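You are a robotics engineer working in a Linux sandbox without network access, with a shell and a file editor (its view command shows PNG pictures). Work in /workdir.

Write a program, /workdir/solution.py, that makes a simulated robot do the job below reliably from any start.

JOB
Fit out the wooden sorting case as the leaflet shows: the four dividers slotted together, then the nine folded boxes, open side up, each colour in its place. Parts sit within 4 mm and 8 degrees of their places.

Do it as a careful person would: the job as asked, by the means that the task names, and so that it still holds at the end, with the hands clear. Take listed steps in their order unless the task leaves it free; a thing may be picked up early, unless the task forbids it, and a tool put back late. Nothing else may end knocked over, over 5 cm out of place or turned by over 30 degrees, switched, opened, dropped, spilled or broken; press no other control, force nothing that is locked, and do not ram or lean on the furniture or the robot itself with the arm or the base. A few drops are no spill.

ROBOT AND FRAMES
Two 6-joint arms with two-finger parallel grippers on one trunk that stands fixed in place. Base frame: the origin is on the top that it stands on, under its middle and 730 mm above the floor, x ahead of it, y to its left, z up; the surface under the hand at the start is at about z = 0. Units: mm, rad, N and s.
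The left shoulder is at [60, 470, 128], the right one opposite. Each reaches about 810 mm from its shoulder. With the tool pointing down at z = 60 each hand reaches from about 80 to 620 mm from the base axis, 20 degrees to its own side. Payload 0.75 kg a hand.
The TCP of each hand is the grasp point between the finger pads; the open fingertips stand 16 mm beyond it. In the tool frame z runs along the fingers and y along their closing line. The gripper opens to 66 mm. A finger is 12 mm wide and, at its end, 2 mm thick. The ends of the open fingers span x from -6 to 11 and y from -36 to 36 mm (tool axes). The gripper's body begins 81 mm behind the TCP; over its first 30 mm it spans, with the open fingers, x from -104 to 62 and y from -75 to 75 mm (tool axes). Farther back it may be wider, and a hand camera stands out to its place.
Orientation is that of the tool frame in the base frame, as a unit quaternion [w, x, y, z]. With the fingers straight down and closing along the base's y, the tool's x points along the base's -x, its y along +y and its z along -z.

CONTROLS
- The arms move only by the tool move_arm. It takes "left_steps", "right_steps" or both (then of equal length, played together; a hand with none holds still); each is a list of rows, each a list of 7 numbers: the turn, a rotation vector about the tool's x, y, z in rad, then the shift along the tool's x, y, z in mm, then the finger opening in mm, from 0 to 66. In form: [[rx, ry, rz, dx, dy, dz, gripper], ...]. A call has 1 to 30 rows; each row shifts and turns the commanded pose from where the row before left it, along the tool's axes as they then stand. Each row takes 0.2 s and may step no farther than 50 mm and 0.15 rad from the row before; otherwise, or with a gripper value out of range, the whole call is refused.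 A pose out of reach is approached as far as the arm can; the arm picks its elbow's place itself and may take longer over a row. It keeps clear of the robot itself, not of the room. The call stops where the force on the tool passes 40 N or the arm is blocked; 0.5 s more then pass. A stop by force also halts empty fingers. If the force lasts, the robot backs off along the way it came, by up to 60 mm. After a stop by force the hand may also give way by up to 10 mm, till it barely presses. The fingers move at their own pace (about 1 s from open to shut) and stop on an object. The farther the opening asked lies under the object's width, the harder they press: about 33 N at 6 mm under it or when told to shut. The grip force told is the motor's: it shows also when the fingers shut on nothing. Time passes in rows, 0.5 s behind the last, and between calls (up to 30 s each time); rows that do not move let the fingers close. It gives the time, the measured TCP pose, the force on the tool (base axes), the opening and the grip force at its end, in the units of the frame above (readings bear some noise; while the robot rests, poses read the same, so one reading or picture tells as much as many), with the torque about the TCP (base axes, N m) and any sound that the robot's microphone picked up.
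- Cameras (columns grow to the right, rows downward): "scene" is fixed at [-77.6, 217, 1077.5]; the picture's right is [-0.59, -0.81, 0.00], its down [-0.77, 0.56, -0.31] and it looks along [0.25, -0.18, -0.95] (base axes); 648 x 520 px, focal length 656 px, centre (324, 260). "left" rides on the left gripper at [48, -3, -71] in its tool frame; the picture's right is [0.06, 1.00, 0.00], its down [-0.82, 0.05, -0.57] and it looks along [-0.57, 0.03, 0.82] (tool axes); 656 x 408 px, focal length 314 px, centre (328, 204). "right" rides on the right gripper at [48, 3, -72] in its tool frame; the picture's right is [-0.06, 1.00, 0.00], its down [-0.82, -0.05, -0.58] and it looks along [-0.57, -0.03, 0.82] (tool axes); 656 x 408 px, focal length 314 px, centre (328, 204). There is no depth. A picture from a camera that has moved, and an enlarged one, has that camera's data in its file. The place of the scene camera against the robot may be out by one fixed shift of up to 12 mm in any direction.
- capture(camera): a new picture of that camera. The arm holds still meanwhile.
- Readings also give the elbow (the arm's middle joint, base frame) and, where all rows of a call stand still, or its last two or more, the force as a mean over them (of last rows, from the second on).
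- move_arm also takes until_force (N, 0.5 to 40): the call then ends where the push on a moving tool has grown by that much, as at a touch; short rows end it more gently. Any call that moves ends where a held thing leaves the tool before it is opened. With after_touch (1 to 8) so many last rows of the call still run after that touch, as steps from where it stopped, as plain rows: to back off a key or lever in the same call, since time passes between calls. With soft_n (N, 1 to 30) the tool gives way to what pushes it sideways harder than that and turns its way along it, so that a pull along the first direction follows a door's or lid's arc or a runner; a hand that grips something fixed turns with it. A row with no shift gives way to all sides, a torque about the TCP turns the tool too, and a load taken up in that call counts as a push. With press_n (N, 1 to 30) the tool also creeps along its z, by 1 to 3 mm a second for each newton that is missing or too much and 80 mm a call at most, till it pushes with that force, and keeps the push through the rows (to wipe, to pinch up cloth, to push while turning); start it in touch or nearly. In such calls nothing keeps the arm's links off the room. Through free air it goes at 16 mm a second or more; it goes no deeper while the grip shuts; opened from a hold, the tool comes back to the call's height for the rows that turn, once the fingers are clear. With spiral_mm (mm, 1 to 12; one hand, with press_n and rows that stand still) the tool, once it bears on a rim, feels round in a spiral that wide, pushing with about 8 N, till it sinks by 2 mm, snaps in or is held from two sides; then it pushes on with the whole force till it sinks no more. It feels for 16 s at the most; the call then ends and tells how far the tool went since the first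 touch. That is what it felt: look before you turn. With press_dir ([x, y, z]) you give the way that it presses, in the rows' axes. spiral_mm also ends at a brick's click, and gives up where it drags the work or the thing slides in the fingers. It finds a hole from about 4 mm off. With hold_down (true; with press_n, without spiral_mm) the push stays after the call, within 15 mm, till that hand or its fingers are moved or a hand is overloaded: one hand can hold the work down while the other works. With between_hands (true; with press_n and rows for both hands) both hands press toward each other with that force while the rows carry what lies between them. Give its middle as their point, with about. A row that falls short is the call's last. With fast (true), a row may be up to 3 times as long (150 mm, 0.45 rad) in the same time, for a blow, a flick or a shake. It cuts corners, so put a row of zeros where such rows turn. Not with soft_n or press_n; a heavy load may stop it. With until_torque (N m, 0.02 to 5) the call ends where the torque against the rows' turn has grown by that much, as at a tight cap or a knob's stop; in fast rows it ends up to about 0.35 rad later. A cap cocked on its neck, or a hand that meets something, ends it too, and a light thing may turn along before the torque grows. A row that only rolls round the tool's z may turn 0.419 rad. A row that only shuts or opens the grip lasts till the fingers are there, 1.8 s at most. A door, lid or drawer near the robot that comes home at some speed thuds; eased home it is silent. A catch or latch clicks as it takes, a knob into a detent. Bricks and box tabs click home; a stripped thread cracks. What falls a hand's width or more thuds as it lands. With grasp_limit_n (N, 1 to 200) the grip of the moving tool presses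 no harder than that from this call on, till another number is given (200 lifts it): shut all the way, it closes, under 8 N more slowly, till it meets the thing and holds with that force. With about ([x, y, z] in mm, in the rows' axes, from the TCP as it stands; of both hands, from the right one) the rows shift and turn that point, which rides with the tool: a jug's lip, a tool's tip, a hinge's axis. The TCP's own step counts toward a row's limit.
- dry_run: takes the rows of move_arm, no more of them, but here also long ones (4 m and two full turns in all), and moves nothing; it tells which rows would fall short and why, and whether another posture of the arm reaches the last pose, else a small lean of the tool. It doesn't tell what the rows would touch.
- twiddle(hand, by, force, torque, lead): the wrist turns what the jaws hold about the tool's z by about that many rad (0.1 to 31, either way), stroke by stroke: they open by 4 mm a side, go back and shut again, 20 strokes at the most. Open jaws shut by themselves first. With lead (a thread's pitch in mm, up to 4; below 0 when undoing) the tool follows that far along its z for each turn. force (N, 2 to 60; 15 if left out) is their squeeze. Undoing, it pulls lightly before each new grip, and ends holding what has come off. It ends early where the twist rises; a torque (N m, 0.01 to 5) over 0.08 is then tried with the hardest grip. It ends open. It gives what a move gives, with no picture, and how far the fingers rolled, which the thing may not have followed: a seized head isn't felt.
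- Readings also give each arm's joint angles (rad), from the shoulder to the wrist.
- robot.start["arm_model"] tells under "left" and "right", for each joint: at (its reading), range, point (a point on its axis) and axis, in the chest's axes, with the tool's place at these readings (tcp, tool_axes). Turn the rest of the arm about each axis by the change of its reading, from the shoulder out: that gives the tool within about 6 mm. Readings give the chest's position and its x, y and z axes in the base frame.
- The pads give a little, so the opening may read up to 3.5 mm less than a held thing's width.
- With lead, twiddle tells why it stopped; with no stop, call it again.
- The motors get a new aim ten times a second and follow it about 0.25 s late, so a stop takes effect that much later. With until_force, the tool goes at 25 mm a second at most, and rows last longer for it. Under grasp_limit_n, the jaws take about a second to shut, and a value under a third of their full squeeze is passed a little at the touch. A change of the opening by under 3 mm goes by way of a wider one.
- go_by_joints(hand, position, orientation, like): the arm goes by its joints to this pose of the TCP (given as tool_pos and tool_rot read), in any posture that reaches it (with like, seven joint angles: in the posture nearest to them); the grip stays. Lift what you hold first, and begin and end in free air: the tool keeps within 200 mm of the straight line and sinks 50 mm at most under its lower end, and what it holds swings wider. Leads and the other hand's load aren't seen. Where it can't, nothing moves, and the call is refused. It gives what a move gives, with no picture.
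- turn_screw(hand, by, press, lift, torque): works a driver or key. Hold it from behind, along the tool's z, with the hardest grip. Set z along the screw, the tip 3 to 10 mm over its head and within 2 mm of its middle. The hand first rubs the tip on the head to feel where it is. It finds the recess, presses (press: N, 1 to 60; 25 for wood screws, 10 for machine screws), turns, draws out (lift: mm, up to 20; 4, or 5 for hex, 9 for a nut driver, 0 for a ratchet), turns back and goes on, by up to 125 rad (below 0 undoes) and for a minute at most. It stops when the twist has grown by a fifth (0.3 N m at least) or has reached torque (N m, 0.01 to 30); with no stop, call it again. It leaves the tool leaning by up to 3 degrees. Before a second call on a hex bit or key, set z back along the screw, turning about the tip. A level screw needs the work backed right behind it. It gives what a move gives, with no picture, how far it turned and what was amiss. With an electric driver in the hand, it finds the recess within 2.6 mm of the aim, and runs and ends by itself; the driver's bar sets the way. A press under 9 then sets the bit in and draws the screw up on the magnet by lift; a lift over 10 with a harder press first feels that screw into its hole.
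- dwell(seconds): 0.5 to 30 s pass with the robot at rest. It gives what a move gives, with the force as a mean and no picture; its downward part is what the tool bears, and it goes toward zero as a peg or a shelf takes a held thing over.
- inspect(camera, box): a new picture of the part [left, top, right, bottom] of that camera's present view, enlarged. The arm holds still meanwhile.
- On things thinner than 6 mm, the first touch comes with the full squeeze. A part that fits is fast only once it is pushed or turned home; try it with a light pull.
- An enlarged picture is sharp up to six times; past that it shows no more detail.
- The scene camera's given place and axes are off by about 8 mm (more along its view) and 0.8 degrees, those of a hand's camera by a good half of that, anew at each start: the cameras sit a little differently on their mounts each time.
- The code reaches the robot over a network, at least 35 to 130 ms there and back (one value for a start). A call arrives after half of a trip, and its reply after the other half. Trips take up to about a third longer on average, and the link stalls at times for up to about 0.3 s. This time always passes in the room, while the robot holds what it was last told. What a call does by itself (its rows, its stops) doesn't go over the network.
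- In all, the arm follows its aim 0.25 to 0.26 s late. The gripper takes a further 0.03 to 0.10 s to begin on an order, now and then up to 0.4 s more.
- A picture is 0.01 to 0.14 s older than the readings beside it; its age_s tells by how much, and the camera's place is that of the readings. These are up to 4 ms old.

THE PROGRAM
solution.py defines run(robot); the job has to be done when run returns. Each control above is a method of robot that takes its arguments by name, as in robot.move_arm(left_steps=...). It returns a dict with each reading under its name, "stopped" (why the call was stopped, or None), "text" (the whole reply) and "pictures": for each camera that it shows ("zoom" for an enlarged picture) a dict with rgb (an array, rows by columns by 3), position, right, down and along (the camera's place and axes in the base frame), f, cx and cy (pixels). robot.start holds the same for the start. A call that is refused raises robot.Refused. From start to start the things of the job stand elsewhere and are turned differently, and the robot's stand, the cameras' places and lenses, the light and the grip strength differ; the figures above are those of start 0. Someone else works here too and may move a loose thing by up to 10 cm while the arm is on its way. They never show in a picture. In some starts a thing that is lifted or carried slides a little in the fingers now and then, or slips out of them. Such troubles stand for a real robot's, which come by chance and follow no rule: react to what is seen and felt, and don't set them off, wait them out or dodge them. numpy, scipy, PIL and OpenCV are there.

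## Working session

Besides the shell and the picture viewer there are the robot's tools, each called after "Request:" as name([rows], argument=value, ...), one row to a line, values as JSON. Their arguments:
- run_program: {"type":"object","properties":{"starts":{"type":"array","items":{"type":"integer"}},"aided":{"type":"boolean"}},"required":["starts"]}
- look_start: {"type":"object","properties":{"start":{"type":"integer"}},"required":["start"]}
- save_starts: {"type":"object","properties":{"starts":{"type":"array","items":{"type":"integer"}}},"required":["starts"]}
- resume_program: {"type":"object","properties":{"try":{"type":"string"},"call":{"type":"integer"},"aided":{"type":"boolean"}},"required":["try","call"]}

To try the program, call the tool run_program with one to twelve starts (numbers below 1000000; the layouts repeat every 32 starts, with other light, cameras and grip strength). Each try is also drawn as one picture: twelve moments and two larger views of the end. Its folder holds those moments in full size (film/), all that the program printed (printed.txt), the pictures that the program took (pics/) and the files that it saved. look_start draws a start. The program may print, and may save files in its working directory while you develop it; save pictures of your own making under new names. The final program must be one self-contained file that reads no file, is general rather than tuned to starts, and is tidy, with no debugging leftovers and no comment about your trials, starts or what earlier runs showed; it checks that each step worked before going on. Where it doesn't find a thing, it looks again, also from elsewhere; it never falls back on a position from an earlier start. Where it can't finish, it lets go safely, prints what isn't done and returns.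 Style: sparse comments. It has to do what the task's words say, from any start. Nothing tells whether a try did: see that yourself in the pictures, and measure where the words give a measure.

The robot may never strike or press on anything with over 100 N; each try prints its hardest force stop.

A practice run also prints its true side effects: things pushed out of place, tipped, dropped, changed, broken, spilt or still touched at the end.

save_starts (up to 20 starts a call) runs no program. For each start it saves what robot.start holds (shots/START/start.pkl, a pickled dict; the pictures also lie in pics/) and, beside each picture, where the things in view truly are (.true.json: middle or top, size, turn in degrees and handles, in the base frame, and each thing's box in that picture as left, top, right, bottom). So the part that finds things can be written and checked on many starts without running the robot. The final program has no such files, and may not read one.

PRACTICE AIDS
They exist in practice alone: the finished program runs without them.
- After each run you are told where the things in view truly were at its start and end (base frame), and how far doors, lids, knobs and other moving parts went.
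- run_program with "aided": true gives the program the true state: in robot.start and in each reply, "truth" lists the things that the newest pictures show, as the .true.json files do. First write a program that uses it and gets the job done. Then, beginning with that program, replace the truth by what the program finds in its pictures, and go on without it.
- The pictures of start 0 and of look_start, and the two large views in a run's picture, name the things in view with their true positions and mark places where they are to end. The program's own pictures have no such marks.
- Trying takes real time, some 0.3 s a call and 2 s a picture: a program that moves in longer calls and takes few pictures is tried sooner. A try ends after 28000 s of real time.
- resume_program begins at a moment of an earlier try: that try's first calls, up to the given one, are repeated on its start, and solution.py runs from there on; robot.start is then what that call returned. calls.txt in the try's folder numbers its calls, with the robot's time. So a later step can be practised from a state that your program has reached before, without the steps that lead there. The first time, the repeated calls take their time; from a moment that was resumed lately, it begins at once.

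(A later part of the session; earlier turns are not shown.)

```bash
cd /workdir && cat src/44_fit.py src/60_world.py
```

```text
class View(Camera):
    """A picture from a hand's camera, placed by the arm's present calibration."""

    def __init__(self, arm, picture, others=()):
        self.arm, self.width, self.others = arm, arm.width, others
        self.q = arm.solve(told_pose(picture) @ CAMERA_MOUNT[arm.side].inv())
        self.rgb = cv2.GaussianBlur(np.asarray(picture["rgb"], np.float32), (0, 0), 0.7)
        super().__init__(None, (picture["f"], picture["cx"], picture["cy"]), self.rgb.shape[:2])
        self.maps = {}
        self.place()

    def place(self):
        tool = self.arm.true(self.q)
        self.pose, self.free = tool @ self.arm.mount, np.ones(self.size, np.uint8)
        self.hide([tool @ piece for piece in finger_pieces(self.width)], self.f * self.arm.doubt)
        self.hide([thing.corners() for thing in self.others], self.f * self.arm.doubt / 2)

    def moved(self, pose):
        view = copy.copy(self)
        view.pose = pose
        return view

    def hsv(self):
        return balanced_hsv(self.rgb, self.arm.gains)

    def like(self, colour):
        if colour not in self.maps:
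            self.maps[colour] = np.max([gate(self.hsv, *limits) for limits in GATES[colour]], 0).astype(np.float32)
        return self.maps[colour]

    def values(self, image, uv, border=cv2.BORDER_REPLICATE):
        at = (uv - 0.5).astype(np.float32).reshape(len(uv), -1, 2)
        return cv2.remap(image, at, None, cv2.INTER_LINEAR, borderMode=border).reshape(uv.shape[:-1] + image.shape[2:])

    def profiles(self, image, uv, normal, steps, along):
        """The image across each edge point, averaged along the edge."""
        tangent = normal[:, ::-1] * (1, -1)
        at = uv[:, None, None] + normal[:, None, None] * steps[:, None, None] + tangent[:, None, None] * along[:, None]
        return self.values(image, at).mean(2)

    def nearest_edges(self, uv, normal, reach):
        """How far along each normal the likeliest edge lies, and how clear it is."""
        steps = np.arange(-reach - 1, reach + 1.01, 0.5)
        profile = self.profiles(self.rgb, uv, normal, steps, np.arange(-1.5, 2))
        slope = norm(profile[:, 2:] - profile[:, :-2])
        offset, height = peaks(slope, steps[1:-1], reach)
        return offset, ramp(height, 2.5, 14)

    def nearest_outline(self, colour, uv, normal, reach):
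        """The same for where a colour ends, going outward."""
        steps = np.arange(-reach - 4, reach + 4.01)
        profile = self.profiles(self.like(colour), uv, normal, steps, np.array([-1.0, 1.0]))
        free = self.values(self.free, uv[:, None] + normal[:, None] * steps[:, None], cv2.BORDER_CONSTANT)
        inside, outside = profile[:, :-6] + profile[:, 1:-5] + profile[:, 2:-4], \
            profile[:, 4:-2] + profile[:, 5:-1] + profile[:, 6:]
        offset, height = peaks(np.maximum(inside - outside, 0) / 3 * free[:, 6:] * free[:, :-6], steps[3:-3], reach)
        return offset, ramp(height, 0.15, 0.5)


def peaks(strength, steps, reach):
    a, b, c = strength[:, :-2], strength[:, 1:-1], strength[:, 2:]
    merit = np.where((b >= c) & (b > a), np.sqrt(b) * np.exp(-0.5 * (steps[1:-1] / reach) ** 2), 0)
    best = np.arange(len(merit)), merit.argmax(1)
    share = 0.5 * (a - c)[best] / np.minimum((a - 2 * b + c)[best], -1e-6)
    return steps[1:-1][best[1]] + np.clip(share, -1, 1) * (steps[1] - steps[0]), b[best] * (merit[best] > 0)


# ---------------------------------------------------------------- fitting shapes to pictures

def sigmas(shift, turn):
    return np.r_[np.broadcast_to(shift, 3), np.broadcast_to(turn, 3) * DEG].astype(float)


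FIXED, SLACK = sigmas(1e-3, 1e-4), sigmas(0.4, 0.08)


def measure(view, thing, reach, outline, blockers):
    """Edge points of a thing in a view: where they are, how they move the picture, how far off they show."""
    eye = thing.pose.inv() @ view.pose.p
    step = float(np.clip(np.round(5 * norm(eye) / view.f), 1, 8))
    points, directions = thing.shape.silhouette(eye, 1.5 * step) if outline else thing.shape.samples(step)
    points, directions = thing.pose @ points, directions @ thing.pose.R.T
    seen = view.sees(points, blockers if outline else [thing, *blockers])
    points, directions = points[seen], directions[seen]
    if not len(points):
        return points, points, np.zeros(0), np.zeros(0)
    scale = view.f / norm(eye)
    reach = max(3, round(reach * scale)) if outline else reach + round(thing.shape.rough * scale)
    uv, depth = view.project(points)
    normal = unit(view.project(points + 0.1 * directions)[0] - uv)[:, ::-1] * (-1, 1)
    if outline:
        middle = view.project(thing.pose @ thing.shape.bounds.mean(0))[0]
        normal *= np.where(np.sum((uv - middle) * normal, 1) < 0, -1, 1)[:, None]
        offset, weight = view.nearest_outline(thing.shape.colour, uv, normal, reach)
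    else:
        offset, weight = view.nearest_edges(uv, normal, reach)
    gradient = np.c_[view.f * normal, -np.sum(normal * (uv - view.centre), 1)] / depth[:, None] @ view.pose.R.T
    return points, gradient, offset, weight


class Match:
    """A thing's pose, and the cameras', adjusted till its edges lie on those in the pictures.

    spread is the doubt about the thing's pose along its own axes, slack that about each camera's.
    It is first drawn to the outline of its colour (reaches in mm), then to single edges (in pixels).
    """

    def __init__(self, thing, views, spread, slack=SLACK, blockers=(), outline=(), edges=(3, 2, 1.5)):
        self.thing, self.views, self.blockers = thing.at(thing.pose), list(views), blockers
        prior = np.diag(np.r_[spread, np.tile(slack, len(views))] ** -2.0)
        x = np.zeros(len(prior))
        for reach, by_colour in [(r, True) for r in outline] + [(r, False) for r in edges]:
            J, offset, weight, pixels = self.linearise(reach, by_colour)
            scale = np.hypot(0.7, pixels * reach / 4) if by_colour else \
                np.hypot(max(reach / 4, 0.4), pixels * thing.shape.rough)
            change = np.zeros(len(x))
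            for loose in (3, 2, 1, 1):
                trust = weight / (1 + ((offset - J @ change) / (loose * scale)) ** 2) / scale ** 2
                self.information = (J.T * trust) @ J
                change = np.linalg.solve(self.information + prior, (J.T * trust) @ offset - prior @ x)
            x += change
            self.thing.pose = thing.pose @ Pose(x[:3], rot(x[3:6]))
            self.views = [view.moved(view.pose.nudged(twist)) for view, twist in zip(views, x[6:].reshape(-1, 6))]
        self.pose, self.count = self.thing.pose, len(offset)
        self.hits = np.sqrt(weight) * np.exp(-0.5 * ((offset - J @ change) / (1.4 * scale)) ** 2)
        self.support, self.merit = self.hits.sum() / max(self.count, 1), np.sum(self.hits - 0.3)
        self.strain = x @ prior @ x
        self.doubt = np.sqrt(np.diag(np.linalg.inv(self.information + prior)))[:6]

    def fill(self):
        """How much of the thing's visible body has its colour."""
        points = self.pose @ self.thing.shape.core
        shown = [view.values(view.like(self.thing.shape.colour), view.project(points[seen])[0][:, None])[:, 0]
                 for view in self.views for seen in [view.sees(points, self.blockers)] if seen.any()]
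        return np.concatenate(shown).mean() if shown else 0.0

    def linearise(self, reach, outline):
        rows, pose = [], self.thing.pose
        for k, view in enumerate(self.views):
            points, gradient, offset, weight = measure(view, self.thing, reach, outline, self.blockers)
            J = np.zeros((len(points), 6 + 6 * len(self.views)))
            J[:, :6] = np.c_[gradient @ pose.R, np.cross(points - pose.p, gradient) @ pose.R]
            J[:, 6 * k + 6:6 * k + 12] = -np.c_[gradient, np.cross(points - view.pose.p, gradient)]
            rows.append((J, offset, weight, norm(gradient)))
        return (np.concatenate(column) for column in zip(*rows))


def from_above(view, image, z, step):
    """An image laid out on a level plane; returns it with the mask of what is seen and the grid."""
    x, y = (np.arange(low, high, step) for low, high in TABLE)
    grid = np.stack(np.broadcast_arrays(x[None], y[:, None], z), -1)
    uv, depth = view.project(grid)
    uv = np.clip(uv, -1e4, 1e4)
    seen = view.values(view.free, uv, cv2.BORDER_CONSTANT) * (depth > 20) * (norm(grid - view.pose.p) < 3.2 * view.pose.p[2])
    return view.values(image, uv) * seen, seen.astype(np.float32), grid


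def best_places(signs, grid, pattern, yaws, least, apart, count):
    """Where a map of +1 (the colour), -1 (not) and 0 (unseen) agrees best with a pattern, and how well."""
    step = grid[0, 1, 0] - grid[0, 0, 0]
    rows, columns = np.nonzero(signs > 0)
    if not len(rows):
        return []
    size, wanted, unwanted = pattern
    half = int(size / step)
    part = np.s_[max(rows.min() - half, 0):rows.max() + half, max(columns.min() - half, 0):columns.max() + half]
    signs, grid = signs[part].astype(np.float32), grid[part]
    across, along = np.mgrid[-half:half + 1, -half:half + 1] * step
    scores = []
    for yaw in yaws:
        x, y = along * np.cos(yaw) + across * np.sin(yaw), np.abs(across * np.cos(yaw) - along * np.sin(yaw))
        inside, outside = wanted(x, y), unwanted(x, y)
        kernel = (inside / inside.sum() - outside / outside.sum()).astype(np.float32)
        scores.append(cv2.filter2D(signs, -1, kernel, borderType=cv2.BORDER_CONSTANT))
    best, which, places = np.max(scores, 0), np.argmax(scores, 0), []
    while len(places) < count and best.max() > least:
        at = np.unravel_index(best.argmax(), best.shape)
        place = level(*grid[at], yaws[which[at]])
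        places.append(place)
        best[np.all(np.abs(place.inv() @ grid)[..., :2] < apart, axis=-1) & (np.abs(wrap(yaws[which] - place.yaw, np.pi)) < 0.3)
             | (norm(grid - place.p) < min(apart))] = 0
    return places


def within(x, y, long, wide):
    return (np.abs(x) < long) & (y < wide)


CASE_PATTERN = (175, lambda x, y: 1.4 * within(x, y, 100, 100) - within(x, y, 75, 75),
                lambda x, y: within(x, y, 124, 124) & ~within(x, y, 104, 104))
MAT_PATTERN = (490, lambda x, y: within(x, y, 262, 350) & ~within(x - 40, y, 262, 310),
               lambda x, y: within(x + 50, y, 262, 400) & ~within(x, y, 273, 360))
LEAFLET_PATTERN = (260, lambda x, y: within(x - 20, y, 16, 200),
                   lambda x, y: within(x + 14, y, 10, 210) | within(x - 10, np.abs(y - 240), 20, 20))
BOX_PATTERN = (66, lambda x, y: within(x, y, 25, 25), lambda x, y: within(x, y, 46, 46) & ~within(x, y, 38, 38))
STRIP_PATTERN = (116, lambda x, y: within(x, y, 92, 2.6),
                 lambda x, y: within(x, np.abs(y - 17), 92, 1.4) | within(np.abs(x) - 106, y, 8, 4))


def guesses(view, thing, z, hidden=()):
    """Level poses at height z where a view shows something of this thing's colour and size."""
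    pattern, step, yaws, least, apart, count = {
        "case": (CASE_PATTERN, 5.0, np.arange(0, 90, 5), 0.55, (45, 45), 3),
        "box": (BOX_PATTERN, 3.0, np.arange(0, 90, 15), 0.75, (30, 30), 3),
        "divider": (STRIP_PATTERN, 2.5, np.arange(0, 180, 3), 0.55, (110, 9), 4)}[thing.kind]
    image = view.like(thing.shape.colour).copy()
    for other in hidden:
        image *= 1 - view.cover(other.corners(), 1 if other.kind != "leaflet" else 5)
    found, seen, grid = from_above(view, image, z, step)
    if thing.kind == "divider":
        found = cv2.dilate(found, np.ones((2, 2))) * seen
    return best_places(2 * found - seen, grid, pattern, yaws * DEG, least, apart, count)


def fused_place(views, colour, z, pattern):
    """The best place of a large pattern, square to the robot or nearly, in all views together."""
    maps = [from_above(view, view.like(colour), z, 6.0) for view in views]
    found, seen = (np.sum([m[k] for m in maps], 0) for k in (0, 1))
    places = best_places((2 * found - seen) / np.maximum(seen, 1), maps[0][2], pattern, np.arange(-24, 25, 2) * DEG,
                         0.5, (50, 50), 1)
    return places[0] if places else None


# ---------------------------------------------------------------- the table and the ways across it

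class World:
    """The arms and the things, as far as they are known."""

    def __init__(self, robot):
        self.robot = robot
        self.arms = [Arm(robot, side) for side in ("left", "right")]
        self.case, self.mat = Thing("case", case_shape()), Thing("mat", mat_shape())
        self.leaflet = Thing("leaflet", leaflet_shape())
        self.strips = [Thing(colour + " divider", strip_shape(colour)) for colour in ("dark", "dark", "white", "white")]
        self.boxes = [Thing(colour + " box", box_shape(colour)) for row in LAYOUT for colour in row]
        self.parts = self.strips + self.boxes
        self.seats, self.strays, self.bumps = {}, set(), []
        self.fixtures = [block(((-24, -24, 0), (24, 24, 900))), block(((-52, -52, 0), (52, 52, 24)))]
        for arm in self.arms:
            self.fixtures += [block(((-95, -95, 0), (95, 95, 24)), Pose(arm.shoulder * (1, 1, 0))),
                              block(((-68, -68, 0), (68, 68, 160)), Pose(arm.shoulder * (1, 1, 0)))]

    def other(self, arm):
        return self.arms[arm is self.arms[0]]

    def put(self, thing, pose):
        """Notes a thing's pose; what is seated in the case goes with it."""
        thing.pose = pose
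        self.strays.discard(thing)
        if thing is self.case:
            for part, seat in self.seats.items():
                part.pose = pose @ seat

    def things(self, skip=()):
        return [t for t in [self.case, self.leaflet] + self.parts if t.pose and t not in skip]

    def obstacles(self, skip=()):
        behind = [block(((-900, 285, 0), (900, 500, 900)), self.mat.pose @ level(0, 0, 0, -np.pi / 2))] \
            if self.mat.pose else []
        return self.things(skip) + self.fixtures + self.bumps + behind

    def ground(self, points):
        """The height of the mat or the table under each point."""
        if not self.mat.pose:
            return np.full(points.shape[:-1], MAT_TOP)
        return MAT_TOP * np.all(np.abs(self.mat.pose.inv() @ points)[..., :2] < self.mat.shape.bounds[1, :2], axis=-1)

    def room(self, arm, path, width, obstacles, laden=True):
        """The arm's clearance from these obstacles at each of the joint readings; all but the fingers need more."""
        points = np.array([arm.body(q, width, laden) for q in path])
        flat = points.reshape(-1, 3)
        room = np.full(len(flat), 150.0)
        low, high = flat.min(0) - 100, flat.max(0) + 100
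        for thing in obstacles:
            ends = thing.corners()
            if np.all(ends.max(0) > low) and np.all(ends.min(0) < high):
                near = np.all((flat > ends.min(0) - 100) & (flat < ends.max(0) + 100), axis=1)
                if near.any():
                    room[near] = np.minimum(room[near], thing.gaps(flat[near]))
        room = room.reshape(len(path), -1)
        room[:, -BULKY_POINTS:] -= 8
        return room.min(1)

    def clearance(self, arm, path, width=None):
        obstacles = self.obstacles([a.held for a in self.arms]) + [block(((-900, -900, -99), (900, 900, MAT_TOP)))]
        return self.room(arm, path, arm.width if width is None else width, obstacles)

    def apart(self, arm, path):
        """The arm's clearance from the other one."""
        other = self.other(arm)
        fingers = block(((-24, -other.width / 2 - 25, -81), (33, other.width / 2 + 25, 17)), other.pose)
        return self.room(arm, path, arm.width, other.limbs() + [fingers] + [other.held] * bool(other.held))


def densify(arm, path, step):
    dense = [path[0]]
    for a, b in zip(path, path[1:]):
        count = int(max(norm(arm.tool(b).p - arm.tool(a).p), 150 * np.abs(b - a).max()) / step) + 1
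        dense += [a + (b - a) * (k + 1) / count for k in range(count)]
    return dense


def effort(a, b):
    return norm((np.asarray(a) - b) * (1.5, 1.5, 1.2, 0.7, 0.7, 0.45))


class Pilot:
    """Moves the arms through free air."""

    def __init__(self, world):
        self.world = world
        self.chance = np.random.default_rng(0)

    def routes(self, arm, goal):
        start, end = arm.pose, arm.true(goal)
        yield arm.line(start, end, 40)
        yield [goal]
        for height in (25, 60, 120, 200):
            top = min(start.p[2], end.p[2]) + height
            a, b = (pose.raised(max(top - pose.p[2], 0)) for pose in (start, end))
            ends = [arm.joints_for(a), arm.joints_for(b)]
            if all(q is not None for q in ends):
                across = arm.line(a, b, 40)
                yield across and ends[:1] + across + [goal]
                yield ends + [goal]
        for spread in np.linspace(0.15, 0.7, 40):
            detour = self.chance.normal(size=6) * spread * (0.7, 0.7, 0.7, 0.5, 0.5, 1.0) - (0, spread / 2, 0, 0, 0, 0)
            shares = (0.5,) if spread < 0.3 else (0.1, 0.9)
            yield [np.clip(arm.q + (goal - arm.q) * s + detour, *JOINT_RANGE.T) for s in shares] + [goal]

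    def is_clear(self, arm, dense, room, margin):
        """The margin may be short at the ends only, and has to grow away from them."""
        run = np.r_[0, np.cumsum(norm(np.diff([arm.tool(q).p for q in dense], axis=0)))]
        return np.all(room >= np.minimum(margin, np.minimum(room[0] + 0.1 * run, room[-1] + 0.1 * (run[-1] - run)) - 2))

    def travel(self, arm, goal, margin=18, may_ask=True):
        """Takes the arm to these joint readings; the other arm makes way if it has to."""
        world = self.world
        may_ask = may_ask and not world.other(arm).busy
        if may_ask and world.apart(arm, [goal])[0] < 35:
            self.park(world.other(arm))
        blocked = 0
        for route in self.routes(arm, goal):
            if not route:
                continue
            dense = densify(arm, [arm.q] + route, 22)
            if not self.is_clear(arm, dense, world.clearance(arm, dense), margin):
                continue
            if self.is_clear(arm, dense, world.apart(arm, dense), 35):
                return self.follow(arm, route)
            blocked += 1
            if may_ask and blocked > 2:
                break
        if not (may_ask and blocked):
            raise Trouble(f"no clear way for the {arm.side} arm")
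        self.park(world.other(arm))
        return self.travel(arm, goal, margin, False)

    def follow(self, arm, route):
        if not arm.aim_known:
            arm.resync()
        stopped = arm.play([q - arm.lag for q in route])
        if stopped:
            raise Trouble(f"the {arm.side} arm was stopped on its way: {stopped}")

    def settle(self, arm, pose, tolerance, tries=4, away=UP, lever=60):
        """Eases the tool to a pose, always from the same side, and learns by how much its joints lag."""
        q, high = arm.joints_for(pose), arm.joints_for(pose.shifted(20 * away))
        if q is None or high is None:
            raise Trouble(f"the {arm.side} arm does not reach")
        back = high - q + BACK_OFF
        for attempt in range(tries):
            self.follow(arm, [q + back * share for share in (1, 1, 0.5, 0.2, 0.07, 0)])
            miss = pose.inv() @ arm.pose
            off = arm.pose @ FINGERTIP - pose @ FINGERTIP
            arm.lag += (arm.q - q) * (0.6 if norm(off) < 1.5 else 1)
            if max(norm(np.cross(off, away)), abs(off @ away) / 2, lever * abs(rotvec(miss.R)[2])) < tolerance:
                break

    def slide(self, arm, pose, step=8, ease=True, **options):
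        """Moves the aim by as much as the tool has to go, in a straight line."""
        path = arm.line(arm.pose, pose, step)
        if not path:
            raise Trouble(f"the {arm.side} arm does not reach")
        lag = arm.q - arm.aim
        if ease:
            last = ([arm.q] + path)[-2]
            path[-1:] = [last + (path[-1] - last) * share for share in (0.6, 0.88, 1)]
        return arm.play([q - lag for q in path], **options)

    def park(self, arm):
        self.travel(arm, arm.joints_for(Pose((240, np.sign(arm.shoulder[1]) * 480, 260), DOWN)), may_ask=False)

    def viewpoints(self, arm, target, distances, slopes):
        """Joint readings at which the target shows in the part of the picture that the fingers leave free."""
        found = []
        for distance, slope in itertools.product(distances, slopes):
            for bearing in np.arange(1 if slope == 90 else 12) * 30 * DEG:
                turn = rot_z(bearing) @ rot_y((90 - slope) * DEG)
                for spin in np.arange(12) * 30 * DEG:
                    camera = Pose(target + turn[:, 2] * distance, turn @ DOWN @ rot_z(spin) @ rot_x(-19 * DEG))
                    q = arm.joints_for(camera @ arm.mount.inv())
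                    if q is not None and q[2] > 0.55:
                        found.append(q)
        return found
```

```bash
cd /workdir && cat src/65_calib.py src/70_eyes.py
```

```text
# ---------------------------------------------------------------- calibration

def cross_matrix(v):
    return np.cross(np.eye(3), v)


class Calibration:
    """Finds the errors of each arm's foot, joints and camera mount from sightings of the case and the fingers."""

    DOUBT = np.r_[sigmas(1.5, (0.35, 0.35, 0.01)), np.array([1.2, 0.6, 0.6, 2.5, 1.0, 3.0]) * DEG, sigmas(4, 0.35)]

    def __init__(self, world):
        self.world, self.errors = world, np.zeros((2, 18))
        self.sightings, self.mounts, self.misfits = [], {}, np.zeros(0)

    def columns(self, arm):
        first = 18 * self.world.arms.index(arm)
        return slice(first, first + 18)

    def jacobian(self, arm, q):
        """How the camera moves against the case with all errors, and with the case's own place."""
        tool = arm.true(q)
        eye = tool @ arm.mount.p
        J = np.zeros((6, 39))
        own = J[:, self.columns(arm)]
        own[:, :6] = np.eye(6)
        own[:3, 3:6] = -cross_matrix(eye - arm.shoulder)
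        own[:, 6:12] = arm.jacobian(q + arm.offsets, eye)
        own[:3, 12:15] = own[3:, 15:] = tool.R
        J[0, 36] = J[1, 37] = -1
        J[:, 38] = -np.r_[np.cross(UP, eye - self.world.case.pose.p), UP]
        return J

    @staticmethod
    def weight(match, slack):
        return np.linalg.inv(np.linalg.inv(match.information[6:, 6:] + np.diag(sigmas(50, 10) ** -2)) + np.diag(slack ** 2))

    def add_case(self, match):
        view, case = match.views[0], self.world.case
        case.pose = case.pose or match.pose
        self.sightings.append((view.arm, view.q, match.pose.inv() @ view.pose, self.weight(match, sigmas(0.3, 0.05))))

    def add_fingers(self, match):
        self.mounts[match.views[0].arm] = match.views[0].pose, self.weight(match, sigmas(0.15, 0.05))

    def solve(self):
        case, prior = self.world.case, np.r_[self.DOUBT, self.DOUBT, 1e3, 1e3, 10] ** -2.0
        for tolerance in (1e6, 1e4, 300, 50, 30, 30):
            H, b, misfits = np.diag(prior), -prior * np.r_[self.errors.ravel(), 0, 0, 0], []
            for arm, q, camera, weight in self.sightings:
                J, off = self.jacobian(arm, q), (case.pose @ camera).minus(arm.true(q) @ arm.mount)
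                misfits.append(off @ weight @ off)
                weighted = J.T @ weight / (1 + misfits[-1] / tolerance)
                H, b = H + weighted @ J, b + weighted @ off
            for arm, (mount, weight) in self.mounts.items():
                at = slice(self.columns(arm).stop - 6, self.columns(arm).stop)
                H[at, at] += weight
                b[at] += weight @ mount.minus(arm.mount)
            change = np.linalg.solve(H, b)
            self.errors += change[:36].reshape(2, 18)
            if case.pose:
                case.pose = case.pose.nudged(np.r_[change[36:38], 0, 0, 0, change[38]])
            for arm, error in zip(self.world.arms, self.errors):
                arm.base = Pose(arm.shoulder).nudged(error[:6]) @ Pose(-arm.shoulder)
                arm.offsets, arm.mount = error[6:12].copy(), CAMERA_MOUNT[arm.side].nudged(error[12:])
        self.information, self.misfits = H, np.array(misfits)


# ---------------------------------------------------------------- looking

SURVEY = np.array([[-1.32, 0.19, 1.02, 0.6, 1.73, 1.98], [-0.94, -0.33, 1.61, 0.62, 1.75, 1.82],
                   [0.4, -0.81, 1.9, -0.48, 1.65, -2.36]])
LOOSE = {"case": sigmas((12, 12, 2), (1, 1, 5)), "box": sigmas((12, 12, 6), (10, 10, 20)),
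         "divider": sigmas((15, 6, 6), (5, 4, 4))}
NEARBY = {"case": sigmas((3, 3, 1.5), (0.4, 0.4, 1)), "box": sigmas(3, 4), "divider": sigmas((6, 3, 3), (3, 1.5, 1.5))}
QUARTER = level(0, 0, 0, np.pi / 2)


def believable(match):
    support, fill, count = {"case": (0.72, 0.5, 50), "box": (0.5, 0.6, 14), "divider": (0.48, 0.5, 22)}[match.thing.kind]
    return match.support > support and match.count >= count and match.fill > fill


def overlap(a, b):
    return np.mean(b.gaps(a.pose @ a.shape.core) < 2) > 0.4


def quarters(pose, like):
    """The pose of a square thing, turned by quarters so that it comes nearest to another."""
    return pose @ level(0, 0, 0, np.round((like.yaw - pose.yaw) / (np.pi / 2)) * np.pi / 2)


class Eyes:
    """Takes pictures and keeps the world's things where the pictures show them."""

    def __init__(self, world, pilot):
        self.world, self.pilot = world, pilot

    def look(self, arm, points=None):
        """A picture, enlarged around some points if they are given."""
        robot, other = self.world.robot, self.world.other(arm)
        if points is None:
            picture = robot.capture(camera=arm.side)["pictures"][arm.side]
        else:
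            uv = self.preview(arm, arm.q).project(points)[0]
            size = np.array(HAND_PICTURE[::-1])
            low, high = np.clip(uv.min(0) - 12, 0, size - 60), np.clip(uv.max(0) + 12, 60, size)
            picture = robot.inspect(camera=arm.side, box=np.r_[low, high].round().tolist())["pictures"]["zoom"]
        return View(arm, picture, other.limbs() + other.fingers())

    def preview(self, arm, q):
        camera = Camera(arm.mount, HAND_LENS, HAND_PICTURE)
        camera.hide(finger_pieces(arm.width), 6)
        camera.pose = arm.true(q) @ arm.mount
        return camera

    def blockers(self, thing):
        return self.world.things([thing]) + self.world.fixtures

    def vantage(self, arm, points, distances, slopes, cost, blockers=(), margin=35, enough=0.9):
        """The cheapest clear joint readings from which the camera sees enough of some points."""
        camera, best = self.preview(arm, arm.q), (0.4 * enough, None)
        for q in sorted(self.pilot.viewpoints(arm, points.mean(0), distances, slopes), key=cost):
            camera.pose = arm.true(q) @ arm.mount
            if camera.sees(points).mean() <= best[0]:
                continue
            share = camera.sees(points, blockers).mean()
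            if share > best[0] and self.world.clearance(arm, [q])[0] > margin and \
                    (not self.world.other(arm).busy or self.world.apart(arm, [q])[0] > 55):
                best = share, q
                if share >= enough:
                    break
        if best[1] is None:
            raise Trouble(f"the {arm.side} camera finds no place to look from")
        return best[1]

    # ------------------------------------------------------------ getting its bearings

    def survey(self, arm):
        views = []
        for q in SURVEY * (1 if arm.shoulder[1] > 0 else np.array([-1, 1, 1, -1, 1, -1])):
            self.pilot.travel(arm, q)
            views.append(self.look(arm))
        return views

    def sight_fingers(self, views):
        """The camera's mount, from the fingers' outline in the brightest of several pictures."""
        view = views[0].moved(CAMERA_MOUNT[views[0].arm.side])
        view.rgb, view.free = np.max([v.rgb for v in views], 0), np.ones_like(view.free)
        fingers = Thing("fingers", fingers_shape(view.width), Pose())
        return max((Match(fingers, [view.moved(view.pose.shifted(shift))], FIXED, sigmas(6, 0.4), edges=(14, 8, 4, 2, 1.5))
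                    for shift in lattice(((-4, -4, 0), (4, 4, 0)), 4)), key=lambda match: match.merit)

    def sight_case(self, view):
        """The camera's place against the case, however far off it may be; None if the case isn't clear."""
        case, blockers = self.world.case, self.blockers(self.world.case)

        def fit(pose, start, outline, edges):
            return Match(case.at(pose), [start], FIXED, sigmas(25, 4), blockers, outline, edges + (3, 2, 1.5))

        places = [level(*guess.p[:2], MAT_TOP, guess.yaw) for guess in guesses(view, case, MAT_TOP + CASE_RIM - 4)]
        places = [quarters(place, case.pose) for place in places] + [case.pose] if case.pose else places
        matches = [fit(place, view, *reaches) for place in places for reaches in (((20, 12, 6), (4,)), ((), (12, 8, 5)))]
        for _ in range(2):
            best = max(matches, key=lambda match: match.merit, default=None)
            if not best or best.support > 0.93:
                break
            matches = [best] + [fit(best.pose @ Pose(shift), best.views[0], (), (7, 5))
                                for shift in lattice(((-8, -8, 0), (8, 8, 0)), 8)]
        best = max(matches, key=lambda match: match.merit, default=None)
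        return best if best and best.support > 0.82 and best.count > 80 else None

    def calibrate(self, calibration, views):
        """Adds what some views show of the case; returns how strongly they confirm where its deep grooves are."""
        votes = 0
        for view in views:
            view.place()
            match = self.sight_case(view)
            if match:
                calibration.add_case(match)
                calibration.solve()
                votes += match.merit - Match(match.thing.at(match.pose @ QUARTER), match.views, FIXED, SLACK, match.blockers).merit
        return votes

    def telling_view(self, calibration, arm):
        """The view of the case that tells most about the arm's errors, for little travel."""
        doubt, scale = np.linalg.inv(calibration.information), 1 / sigmas(0.6, 0.1)

        def cost(q):
            J = calibration.jacobian(arm, q) * scale[:, None]
            return 1.2 * effort(q, arm.q) + 3 * max(abs(q[3]) - 0.8, 0) - np.linalg.slogdet(np.eye(6) + J @ doubt @ J.T)[1]

        case = self.world.case
        return self.vantage(arm, case.pose @ case.shape.core, (240, 300), (90, 72, 55), cost, margin=60, enough=0.6)

    def get_bearings(self):
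        """Calibrates both arms and finds everything; tells whether the sightings of the case agree."""
        world, calibration, views, votes = self.world, Calibration(self.world), [], 0
        for thing in [world.case] + world.parts:
            thing.pose = None
        for arm in world.arms:
            self.pilot.park(world.other(arm))
            own = self.survey(arm)
            arm.gains = white_balance(own)
            fingers = self.sight_fingers(own)
            if fingers.support > 0.7:
                calibration.add_fingers(fingers)
                calibration.solve()
                arm.doubt = 0.014
            votes += self.calibrate(calibration, own)
            views += own
        if not world.case.pose:
            return False
        self.find_room(views)
        for arm in world.arms[::-1]:
            for _ in range(9):
                if sum(sighting[0] is arm for sighting in calibration.sightings) < 7:
                    self.pilot.travel(arm, self.telling_view(calibration, arm), 45)
                    votes += self.calibrate(calibration, [self.look(arm)])
            self.pilot.park(arm)
        if votes < 0:
            world.case.pose = world.case.pose @ QUARTER
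        self.find_room(views)
        for part in world.boxes + world.strips:
            self.find(part, views)
        self.find_bumps(views)
        return all(sum(s[0] is arm and misfit < 60 for s, misfit in zip(calibration.sightings, calibration.misfits)) >= 5
                   for arm in world.arms)

    def find_room(self, views):
        """The mat and the leaflet."""
        world = self.world
        for view in views:
            view.place()
        place = fused_place(views, "mat", MAT_TOP, MAT_PATTERN)
        if place:
            mat = Match(world.mat.at(place.raised(-MAT_TOP)), views, sigmas((10, 10, 0.1), (0.01, 0.01, 2)),
                        sigmas(1, 0.2), world.things(), (14, 8, 4), ())
            world.mat.pose = mat.pose
        place = fused_place(views, "white", MAT_TOP, LEAFLET_PATTERN)
        if place:
            sheet = world.leaflet.at(place @ Pose((0, 0, 4), rot_y(-LEAFLET_SLOPE)))
            world.leaflet.pose = Match(sheet, views, sigmas((4, 12, 8), (2, 2, 1)), sigmas(1, 0.2), (), (14, 8, 4), ()).pose

    def find_bumps(self, views):
        """The small wooden holders on the mat."""
        world, found, seen = self.world, 0, 0
        for view in views:
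            wood, shown, grid = from_above(view, view.like("wood"), MAT_TOP + 4, 3.0)
            found, seen = found + wood, seen + shown
        _, _, stats, centres = cv2.connectedComponentsWithStats((found > 0.4 * seen + 0.1).astype(np.uint8))
        places = [grid[0, 0] * (1, 1, 0) + (3 * x, 3 * y, MAT_TOP) for (x, y), s in zip(centres, stats)
                  if 6 < s[cv2.CC_STAT_AREA] and max(s[2:4]) < 13]
        world.bumps = [block(((-10, -10, 0), (10, 10, 6)), Pose(p)) for p in places
                       if world.ground(p) > 0 and all(thing.gaps(p[None])[0] > 12 for thing in world.things(world.strips))]

    # ------------------------------------------------------------ finding and following things

    def rests(self, part, guess):
        """The ways a part may lie at a guessed place."""
        def at(height, yaw=0.0, roll=0.0):
            return level(*guess.p[:2], ground + height, guess.yaw + yaw) @ Pose(R=rot_x(roll))

        ground = self.world.ground(guess @ corners(part.shape.bounds * (0.8, 0.8, 0))).mean()
        if part.kind == "case":
            return [quarters(at(0), part.pose)]
        if part.kind == "box":
            return [at(BOX_HIGH / 2)] + [at(BOX_WIDE / 2, k * np.pi / 4, np.pi / 2) for k in range(4)]
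        return [at(STRIP_HIGH / 2), at(STRIP_THICK / 2, 0, np.pi / 2)]

    def refine(self, thing, pose, views, spread, outline):
        """Fits a thing from a first pose, either way up; the right way up has the benefit of the doubt."""
        blockers = self.blockers(thing) if thing.kind != "case" else self.around_case(pose)
        views = [view for view in views if view.sees(pose @ thing.shape.core, blockers).mean() > 0.2]
        if not views:
            return None
        match = Match(thing.at(pose), views, spread, SLACK, blockers, outline)
        if thing.kind == "case":
            return match
        turned = Match(thing.at(match.pose @ Pose(R=rot_x(np.pi))), views, NEARBY[thing.kind], SLACK, blockers)
        return max(match, turned, key=lambda m: m.merit + 0.04 * m.count * m.pose.R[2, 2])

    def around_case(self, pose):
        """What may hide the case's edges, were it at this pose."""
        world = self.world
        return [t.at(pose @ world.seats[t]) if t in world.seats else t for t in self.blockers(world.case)]

    def find(self, thing, views):
        """Looks for a thing everywhere in the views; tells whether it was found."""
        world, matches, explained = self.world, [], []
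        alike = [t for t in world.things([thing]) if t.shape.colour == thing.shape.colour or t is world.leaflet]
        for view in views:
            for guess in guesses(view, thing, 18, alike):
                if any(norm(guess.p - g.p) < 12 and (thing.kind != "divider" or abs(wrap(guess.yaw - g.yaw, np.pi)) < 0.1)
                       for g in explained):
                    continue
                raised = thing.kind != "case" and world.case.gaps(guess @ lattice(thing.shape.bounds, 30)).min() < 25
                for pose, lift in itertools.product(self.rests(thing, guess), (0, 10, 22) if raised else (0,)):
                    sight = pose.p - view.pose.p
                    pose = pose.shifted(sight / sight[2] * lift)
                    match = self.refine(thing, pose, views, LOOSE[thing.kind], (12, 7, 4))
                    if match and believable(match) and not any(overlap(match.thing, other) for other in alike):
                        matches.append(match)
                        explained.append(guess)
        if matches:
            world.put(thing, max(matches, key=lambda match: match.merit * match.fill - match.strain / 2).pose)
        return bool(matches)

    def track(self, thing, views):
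        """Measures a thing that should be about where it was; tells whether it is."""
        matches = [self.refine(thing, thing.pose, views, NEARBY[thing.kind], ()),
                   self.refine(thing, thing.pose, views, LOOSE[thing.kind], (9, 5, 3))] if thing.pose else []
        matches = [match for match in matches if match and believable(match)]
        if matches:
            self.world.put(thing, max(matches, key=lambda match: match.support).pose)
        return bool(matches)

    def locate(self, thing, arm=None):
        """Looks at a thing, from several places if need be; returns the view that shows it, if one does."""
        world, before = self.world, []
        free = [a for a in world.arms if not a.busy]
        for distance in (230, 330, 400) if thing.pose else ():
            arm = arm or min(free, key=lambda a: norm(thing.pose.p - a.shoulder))
            self.open_wide(arm)
            spot = thing.pose.p

            def cost(q):
                sight = unit((arm.true(q) @ arm.mount).p - spot)
                return effort(q, arm.q) + 1.5 * (1 - sight[2]) + sum(2 * ramp(sight @ old, 0.8, 0.97) for old in before)

            points = thing.pose @ thing.shape.core
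            self.pilot.travel(arm, self.vantage(arm, points, (distance + 50 * (thing.kind == "case"),), (90, 75, 58), cost,
                                                [t for t in self.blockers(thing) if t not in world.seats]), 25)
            view = self.look(arm)
            before.append(unit(view.pose.p - spot))
            if self.track(thing, [view]) or self.find(thing, [view]):
                return view
        for arm in free:
            self.open_wide(arm)
            if self.find(thing, self.survey(arm)):
                return None
        raise Trouble(f"the {thing.name} is not to be seen")

    def open_wide(self, arm):
        if arm.grip < OPEN:
            arm.set_grip(OPEN)

    def review(self, view, skip):
        """Notices other loose parts that a view shows to have been moved."""
        world = self.world
        for part in world.parts:
            if part.pose and part not in skip and part not in world.seats and norm(part.pose.p - view.pose.p) < 330 \
                    and not self.shows(part, view, 13) and not self.find(part, [view]):
                world.strays.add(part)

    def shows(self, part, view, tolerance=3):
        """False if the view should show a part's colour at its place and does not."""
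        points = part.pose @ part.shape.core
        seen = view.sees(points, self.blockers(part))
        near = cv2.dilate(view.like(part.shape.colour), np.ones((tolerance, tolerance)))
        return seen.mean() < 0.3 or view.values(near, view.project(points[seen])[0][:, None]).mean() > 0.6
```

```bash
cd /workdir && cat src/80_hands.py dbg/exp1.py dbg/log.py build.py data.py
```

```text
# ---------------------------------------------------------------- picking up and putting down

HOVER = 65.0
SQUEEZE = {"box": 8, "divider": 14}
Grasp = collections.namedtuple("Grasp", "pose span opening cost")
Plan = collections.namedtuple("Plan", "cost arm grasp target")


def tool_at(tip, R):
    return Pose(tip, R) @ Pose(-FINGERTIP)


def lifted(pose, height):
    """The tool drawn back upward in the plane of its pads."""
    across = pose.R[:, 1]
    return pose.shifted(unit(UP - across * across[2]) * height)


def box_grasps(leans):
    return [Grasp(tool_at((0, 0, 4), rot_z(k * np.pi / 2) @ DOWN @ rot_y(lean * DEG)), BOX_WIDE, opening,
                  abs(lean) / 20 + (OPEN - opening) / 6)
            for k in range(4) for lean in leans for opening in (OPEN, 59)]


def upright_grasps(alongs=(0, -13, 13, -52, 52)):
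    return [Grasp(tool_at((along, 0, 0), rot_z(k * np.pi) @ DOWN @ rot_y(lean * DEG)), STRIP_THICK, 16,
                  abs(lean) / 15 + abs(along) / 18)
            for k in range(2) for lean in (0, -18, 18) for along in alongs]


def flat_grasps():
    return [Grasp(tool_at((along, -1.5 * side, 0), rot_x(-side * np.pi / 2) @ rot_z(k * np.pi) @ DOWN @ rot_y(lean * DEG)),
                  STRIP_HIGH, 30, abs(lean) / 10 + abs(abs(along) - 48) / 15)
            for side in (-1, 1) for k in range(2) for lean in (0, -15, 15) for along in (-66, -48, 48, 66)]


class Hands:
    def __init__(self, world, pilot, eyes):
        self.world, self.pilot, self.eyes = world, pilot, eyes

    def awkwardness(self, arm, pose, width, part, least=1.5):
        """What it costs to come down to a tool pose; infinite if it cannot be done."""
        if pose.R[2, 2] > -0.55:
            return np.inf
        path = [arm.joints_for(lifted(pose, height)) for height in (0, 8, 18, 35, HOVER)]
        if any(q is None for q in path) or np.abs(path[0] - path[-1]).max() > 0.6:
            return np.inf
        world = self.world
        room = world.room(arm, path, width, world.obstacles([part]), False).min()
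        lowest = arm.body(path[0], width, False)[-BULKY_POINTS:, 2].min()
        if room < least or lowest < MAT_TOP + 8:
            return np.inf
        q = path[-1]
        return 3 * ramp(-room, -9, 2) + 4 * ramp(-q[2], -0.8, -0.33) + ramp(q[2], 2.4, 2.8) + ramp(abs(q[5]), 2.5, 2.95)

    def place_cost(self, arm, hold, span, part, target):
        return self.awkwardness(arm, target @ hold.inv(), span + 4, part, -1.5)

    def plan(self, part, pose, grasps, targets, arms):
        """The best way for one of the arms to take a part from this pose to one of the targets, if there is one."""
        best = Plan(np.inf, None, None, None)
        for arm, grasp in itertools.product(arms, sorted(grasps, key=lambda g: g.cost)):
            if grasp.cost < best.cost:
                cost = grasp.cost + self.awkwardness(arm, pose @ grasp.pose, grasp.opening, part)
                for target in targets:
                    if cost < best.cost:
                        total = cost
                        if target:
                            total += self.place_cost(arm, grasp.pose.inv(), grasp.span, part, target) + \
                                0.1 * norm(rotvec(target.R @ pose.R.T))
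                        best = min(best, Plan(total, arm, grasp, target), key=lambda plan: plan.cost)
        return best if best.arm else None

    def pick(self, part, planner):
        """Goes over a part, measures it there and takes it; planner() gives the plan for where it now lies."""
        world, pilot, eyes = self.world, self.pilot, self.eyes
        views = []
        for _ in range(5):
            plan, before = planner(), part.pose
            if part.kind == "divider" and not views:
                views = [view for view in [eyes.locate(part, plan.arm)] if view]
                plan, before = planner(), part.pose
            arm = plan.arm
            eyes.open_wide(arm)
            pilot.travel(arm, arm.joints_for(lifted(part.pose @ plan.grasp.pose, HOVER)))
            view = eyes.look(arm)
            if not eyes.track(part, [v for v in views if v.arm is arm] + [view]) or not eyes.shows(part, view):
                if not eyes.find(part, [view]):
                    eyes.locate(part, arm)
                views = []
                continue
            eyes.review(view, [part])
            strays = [stray for stray in world.strays if norm(stray.pose.p - part.pose.p) < 220]
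            for stray in strays:
                eyes.locate(stray, arm)
            change = part.pose.minus(before)
            pose = part.pose @ plan.grasp.pose
            if not strays and norm(change[:3]) < 15 and norm(change[3:]) < 12 * DEG and \
                    self.awkwardness(arm, pose, plan.grasp.opening, part, 0.5) < np.inf:
                self.take(arm, part, plan.grasp)
                return plan
        raise Trouble(f"the {part.name} could not be measured")

    def take(self, arm, part, grasp, away=None):
        pilot, pose = self.pilot, part.pose @ grasp.pose
        arm.grip = grasp.opening
        away = lifted(pose, 1).p - pose.p if away is None else away
        pilot.settle(arm, pose.shifted(away * 24), 1.2, away=away)
        stopped = pilot.slide(arm, pose)
        if stopped:
            raise Trouble(f"the way down to the {part.name} is blocked: {stopped}")
        self.shut(arm, part, grasp)
        pilot.slide(arm, pose.shifted(away * 45), 12, False)
        self.check_grip(arm)

    def shut(self, arm, part, grasp):
        arm.set_grip(0, grasp_limit_n=SQUEEZE[part.kind])
        arm.held, arm.hold, arm.span, arm.busy = part, arm.pose.inv() @ part.pose, grasp.span, True
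        across = np.argmax(np.abs(arm.hold.R[1]))
        axis = arm.hold.R[:, across] * np.sign(arm.hold.R[1, across])
        arm.hold = Pose(arm.hold.p * (1, 0, 1), rot(np.cross(axis, (0, 1, 0))) @ arm.hold.R)
        self.world.seats.pop(part, None)
        self.check_grip(arm)

    def check_grip(self, arm):
        part = arm.held
        if not arm.span - min(4.5, 0.8 * arm.span) < arm.width < arm.span + 4:
            part.pose = Pose(part.pose.p * (1, 1, 0) + UP * 22, part.pose.R)
            arm.held = None
            raise Trouble(f"the {part.name} is not in the fingers")

    def check_hold(self, arm, view):
        """Measures how a part lies in the hand."""
        part = arm.held
        self.check_grip(arm)
        match = Match(part.at(arm.true(view.q) @ arm.hold), [view], sigmas(4, 5), sigmas(0.1, 0.02), (), (7, 4))
        if believable(match):
            arm.hold = arm.true(view.q).inv() @ match.pose
            part.pose = arm.pose @ arm.hold
        return match

    def carry(self, arm, pose):
        q = arm.joints_for(pose)
        if q is None:
            raise Trouble(f"the {arm.side} arm does not reach")
        self.pilot.travel(arm, q, 14)
        self.check_grip(arm)

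    def release(self, arm, extra):
        """Opens a little, and draws the hand up."""
        arm.held = None
        arm.set_grip(min(arm.width + extra, OPEN))
        self.withdraw(arm)

    def withdraw(self, arm, height=HOVER):
        pose = arm.pose
        for share in (1, 0.6, 0.3):
            if arm.line(pose, lifted(pose, height * share), 12):
                self.pilot.slide(arm, lifted(pose, height * share), 12, False)
                break
        arm.busy = bool(arm.held)


def run(robot):
    robot = Logged(robot)
    try:
        w = World(robot); p = Pilot(w); e = Eyes(w, p); h = Hands(w, p, e)
        ok = e.get_bearings()
        print(ok, robot.time, w.case.pose.p, w.case.pose.yaw / DEG, [t.name for t in w.parts if not t.pose], len(w.bumps))
        for s, g in zip(w.strips[:2], (-1, 1)):
            if s.pose.R[2, 2] < .9: continue
            T = lambda: [w.case.pose @ level(0, g * GROOVE_AT, CASE_FLOOR + 8, k * np.pi) for k in (0, 1)]
            plan = h.pick(s, lambda: h.plan(s, s.pose, upright_grasps(), T(), w.arms)); arm = plan.arm; o = w.other(arm)
            print("picked", arm.side, arm.width, robot.time, arm.hold.p, rotvec(arm.hold.R) / DEG)
            target = plan.target; rel = w.case.pose.inv() @ target
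            h.carry(arm, target.raised(50) @ arm.hold.inv())
            pts = np.vstack([target.raised(z) @ lattice(((x - 12, -8, 8), (x + 12, 8, 8)), 12) for x in (-88, 88) for z in (0, 17)])
            p.settle(arm, target.raised(28) @ arm.hold.inv(), 1.5, 2)
            q = e.vantage(o, pts, (260, 320), (42, 55), lambda q: effort(q, o.q) * .3 + 2 * abs(unit((o.true(q) @ o.mount).p - target.p) @ target.R[:, 0]), arm.limbs() + arm.fingers() + [w.leaflet] + w.fixtures, enough=1)
            p.travel(o, q, 25); o.busy = True
            def meas(tag, spread=sigmas(2, (1, 1, 1))):
                v = e.look(o, np.vstack([w.case.corners(), s.corners()]))
                a = e.track(w.case, [v]); m = Match(s, [v], spread, sigmas(.01, .001), [w.case], (5, 3), (3, 2, 1.5, 1.5))
                r = (w.case.pose @ rel).inv() @ m.pose
                print(tag, a, "%.2f" % m.support, r @ (-96.5, 0, 0), r @ (96.5, 0, 0), "roll %.1f w %.1f" % (rotvec(r.R)[0] / DEG, arm.width), m.doubt[:3])
                s.pose = m.pose
                return r
            for z in (28, 19, 18, 18, 18):
                p.settle(arm, (w.case.pose @ rel).raised(z) @ arm.hold.inv(), .4, 3, lever=96)
                pred = (w.case.pose @ rel).inv() @ s.pose; print("  pred", pred @ (-96.5, 0, 0), pred @ (96.5, 0, 0))
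                r = meas(z); arm.hold = arm.pose.inv() @ s.pose
                if z == 18 and max(abs(r @ (-96.5, 0, 0))[1], abs(r @ (96.5, 0, 0))[1], abs(r.p[0])) < .5: break
            arm.held = None; arm.set_grip(5.5); print("w", arm.width)
            def state(tag):
                best = None; v = e.look(o, np.vstack([w.case.corners(), s.corners()])); e.track(w.case, [v]); t = w.case.pose @ rel
                ms = [Match(s.at(t @ Pose((0, 0, (a + b) / 2), rot_y((a - b) / 193))), [v], sigmas(2, (5, 1, 1)), sigmas(.01, .001), [w.case], (), (4, 3, 2, 1.5)) for a in (0, 16) for b in (0, 16)]
                m = max(ms, key=lambda m: m.merit); r = t.inv() @ m.pose; s.pose = m.pose
                print(tag, "%.2f" % m.support, r @ (-96.5, 0, 0), r @ (96.5, 0, 0), "roll %.1f" % (rotvec(r.R)[0] / DEG))
                return r
            r = state("open")
            if r.p[2] > 2:
                p.slide(arm, arm.pose.raised(-8)); c = arm.pose; side = (w.case.pose @ rel).R[:, 1]
                for d in (2.5, -2.5, 0): p.slide(arm, c.shifted(side * d), .8, False); print("  sweep", (arm.pose.p - c.p) @ side)
                r = state("swept")
            h.release(arm, 5); o.busy = False
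            state("end"); w.seats[s] = w.case.pose.inv() @ s.pose
        print("done", robot.time)
    except Exception:
        print(traceback.format_exc()[-900:])
    robot.save()


import pickle, time, traceback
np.set_printoptions(precision=2, suppress=True, linewidth=200)


class Logged:
    def __init__(self, robot):
        self._r = robot; self.Refused = robot.Refused; self.start = robot.start; self.log = [("start", {}, self.slim(robot.start))]
        self.truth = {}; self.note(robot.start); self.time = 0

    def slim(self, r):
        d = {k: v for k, v in r.items() if k not in ("pictures", "text")}
        d["pictures"] = {k: {a: b for a, b in v.items() if a != "rgb"} for k, v in r.get("pictures", {}).items()}
        return d

    def note(self, r):
        t = r.get("truth")
        if t:
            self.last_truth = t["things"] if isinstance(t, dict) else t
        self.time = r.get("time", getattr(self, "time", 0))

    def __getattr__(self, name):
        def call(**kw):
            try:
                r = getattr(self._r, name)(**kw)
            except self.Refused as e:
                self.log.append((name, kw, str(e))); raise
            self.log.append((name, kw, self.slim(r))); self.note(r)
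            return r
        return call

    def save(self):
        pickle.dump(self.log, open("log.pkl", "wb"))
import sys,glob
fs=sorted(glob.glob('src/[0-9]*.py'))
if len(sys.argv)>1 and sys.argv[1].isdigit(): fs=[f for f in fs if int(f[4:6])<=int(sys.argv[1])];sys.argv.pop(1)
open('solution.py','w').write(''.join(open(f).read() for f in fs+sys.argv[1:]))
open('lib.py','w').write(''.join(open(f).read() for f in sorted(glob.glob('src/[0-9]*.py'))))
from lib import *
import pickle,glob,json
from PIL import Image
from plot import show,plot
np.set_printoptions(precision=2,suppress=True,linewidth=200)
class Stub:
    Refused=Exception
    def __init__(s,start):s.start=start
def load(d):
    """start reply, and per picture: (call, side, picture, last readings, truth)"""
    log=pickle.load(open(d+'/log.pkl','rb'));last=log[0][2];out=[]
    fs=sorted(glob.glob(d+'/pics/*.png'),key=lambda f:int(f.split('/')[-1].split('_')[0]));fs=[f for f in fs if '/000_' not in f]
    for i,(n,kw,r) in enumerate(log):
        if isinstance(r,str):continue
        if 'left_width' in r:last=r
        if n in('capture','inspect'):
            k=kw['camera'] if n=='capture' else 'zoom'
            p=dict(r['pictures'][k]);p['file']=fs[len(out)]
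            out.append(dict(call=i,side=kw['camera'],pic=p,last=last,truth=r.get('truth')))
    return log[0][2],out
def rgb(p):
    p['rgb']=np.array(Image.open(p['file']).convert('RGB'));return p['rgb']
def views(d,sel=None):
    st,P=load(d);w=World(Stub(st));V=[]
    for i,p in enumerate(P):
        if sel is not None and not sel(i,p):continue
        for a in w.arms:a.read(p['last'])
        arm=w.arms[p['side']=='right'];rgb(p['pic']);o=w.other(arm)
        v=View(arm,p['pic'],o.limbs()+o.fingers());v.truth=p['truth'];v.index=i;v.call=p['call'];v.raw=p['pic'].pop('rgb');V.append(v)
    return w,V
def draw(v,things,im=None,blockers=(),scale=1,col=(0,255,0)):
    im=cv2.resize(v.raw,None,fx=scale,fy=scale,interpolation=cv2.INTER_CUBIC) if im is None else im
    for t in things:
        P=t.pose@t.shape.samples(2.)[0];P=P[v.sees(P,[t,*blockers])]
        for u in v.project(P)[0]*scale:im[int(u[1]),int(u[0])]=col
    return im
def truth_case(v):
    for t in v.truth:
        if t['name']=='wooden sorting case':return level(*t['centre'][:2],9,t['yaw']*DEG+np.pi/2*CASE_K)
CASE_K=0
def vs_truth(t,truth):
    c=[x for x in truth if x['name'].split()[0]==t.name.split()[0] and ('divider' in x['name'])==(t.kind=='divider')]
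    if not c or not t.pose:return '%s: --'%t.name
    x=min(c,key=lambda x:norm(t.pose.p-x['centre']));tilt=np.arccos(t.pose.R[2,2])/DEG
    return '%s %s yaw%.0f tilt%.0f/%d'%(t.name[:8],(t.pose.p-x['centre']).round().astype(int),wrap(t.pose.yaw/DEG-x['yaw'],90),tilt,x['tilt'])
```

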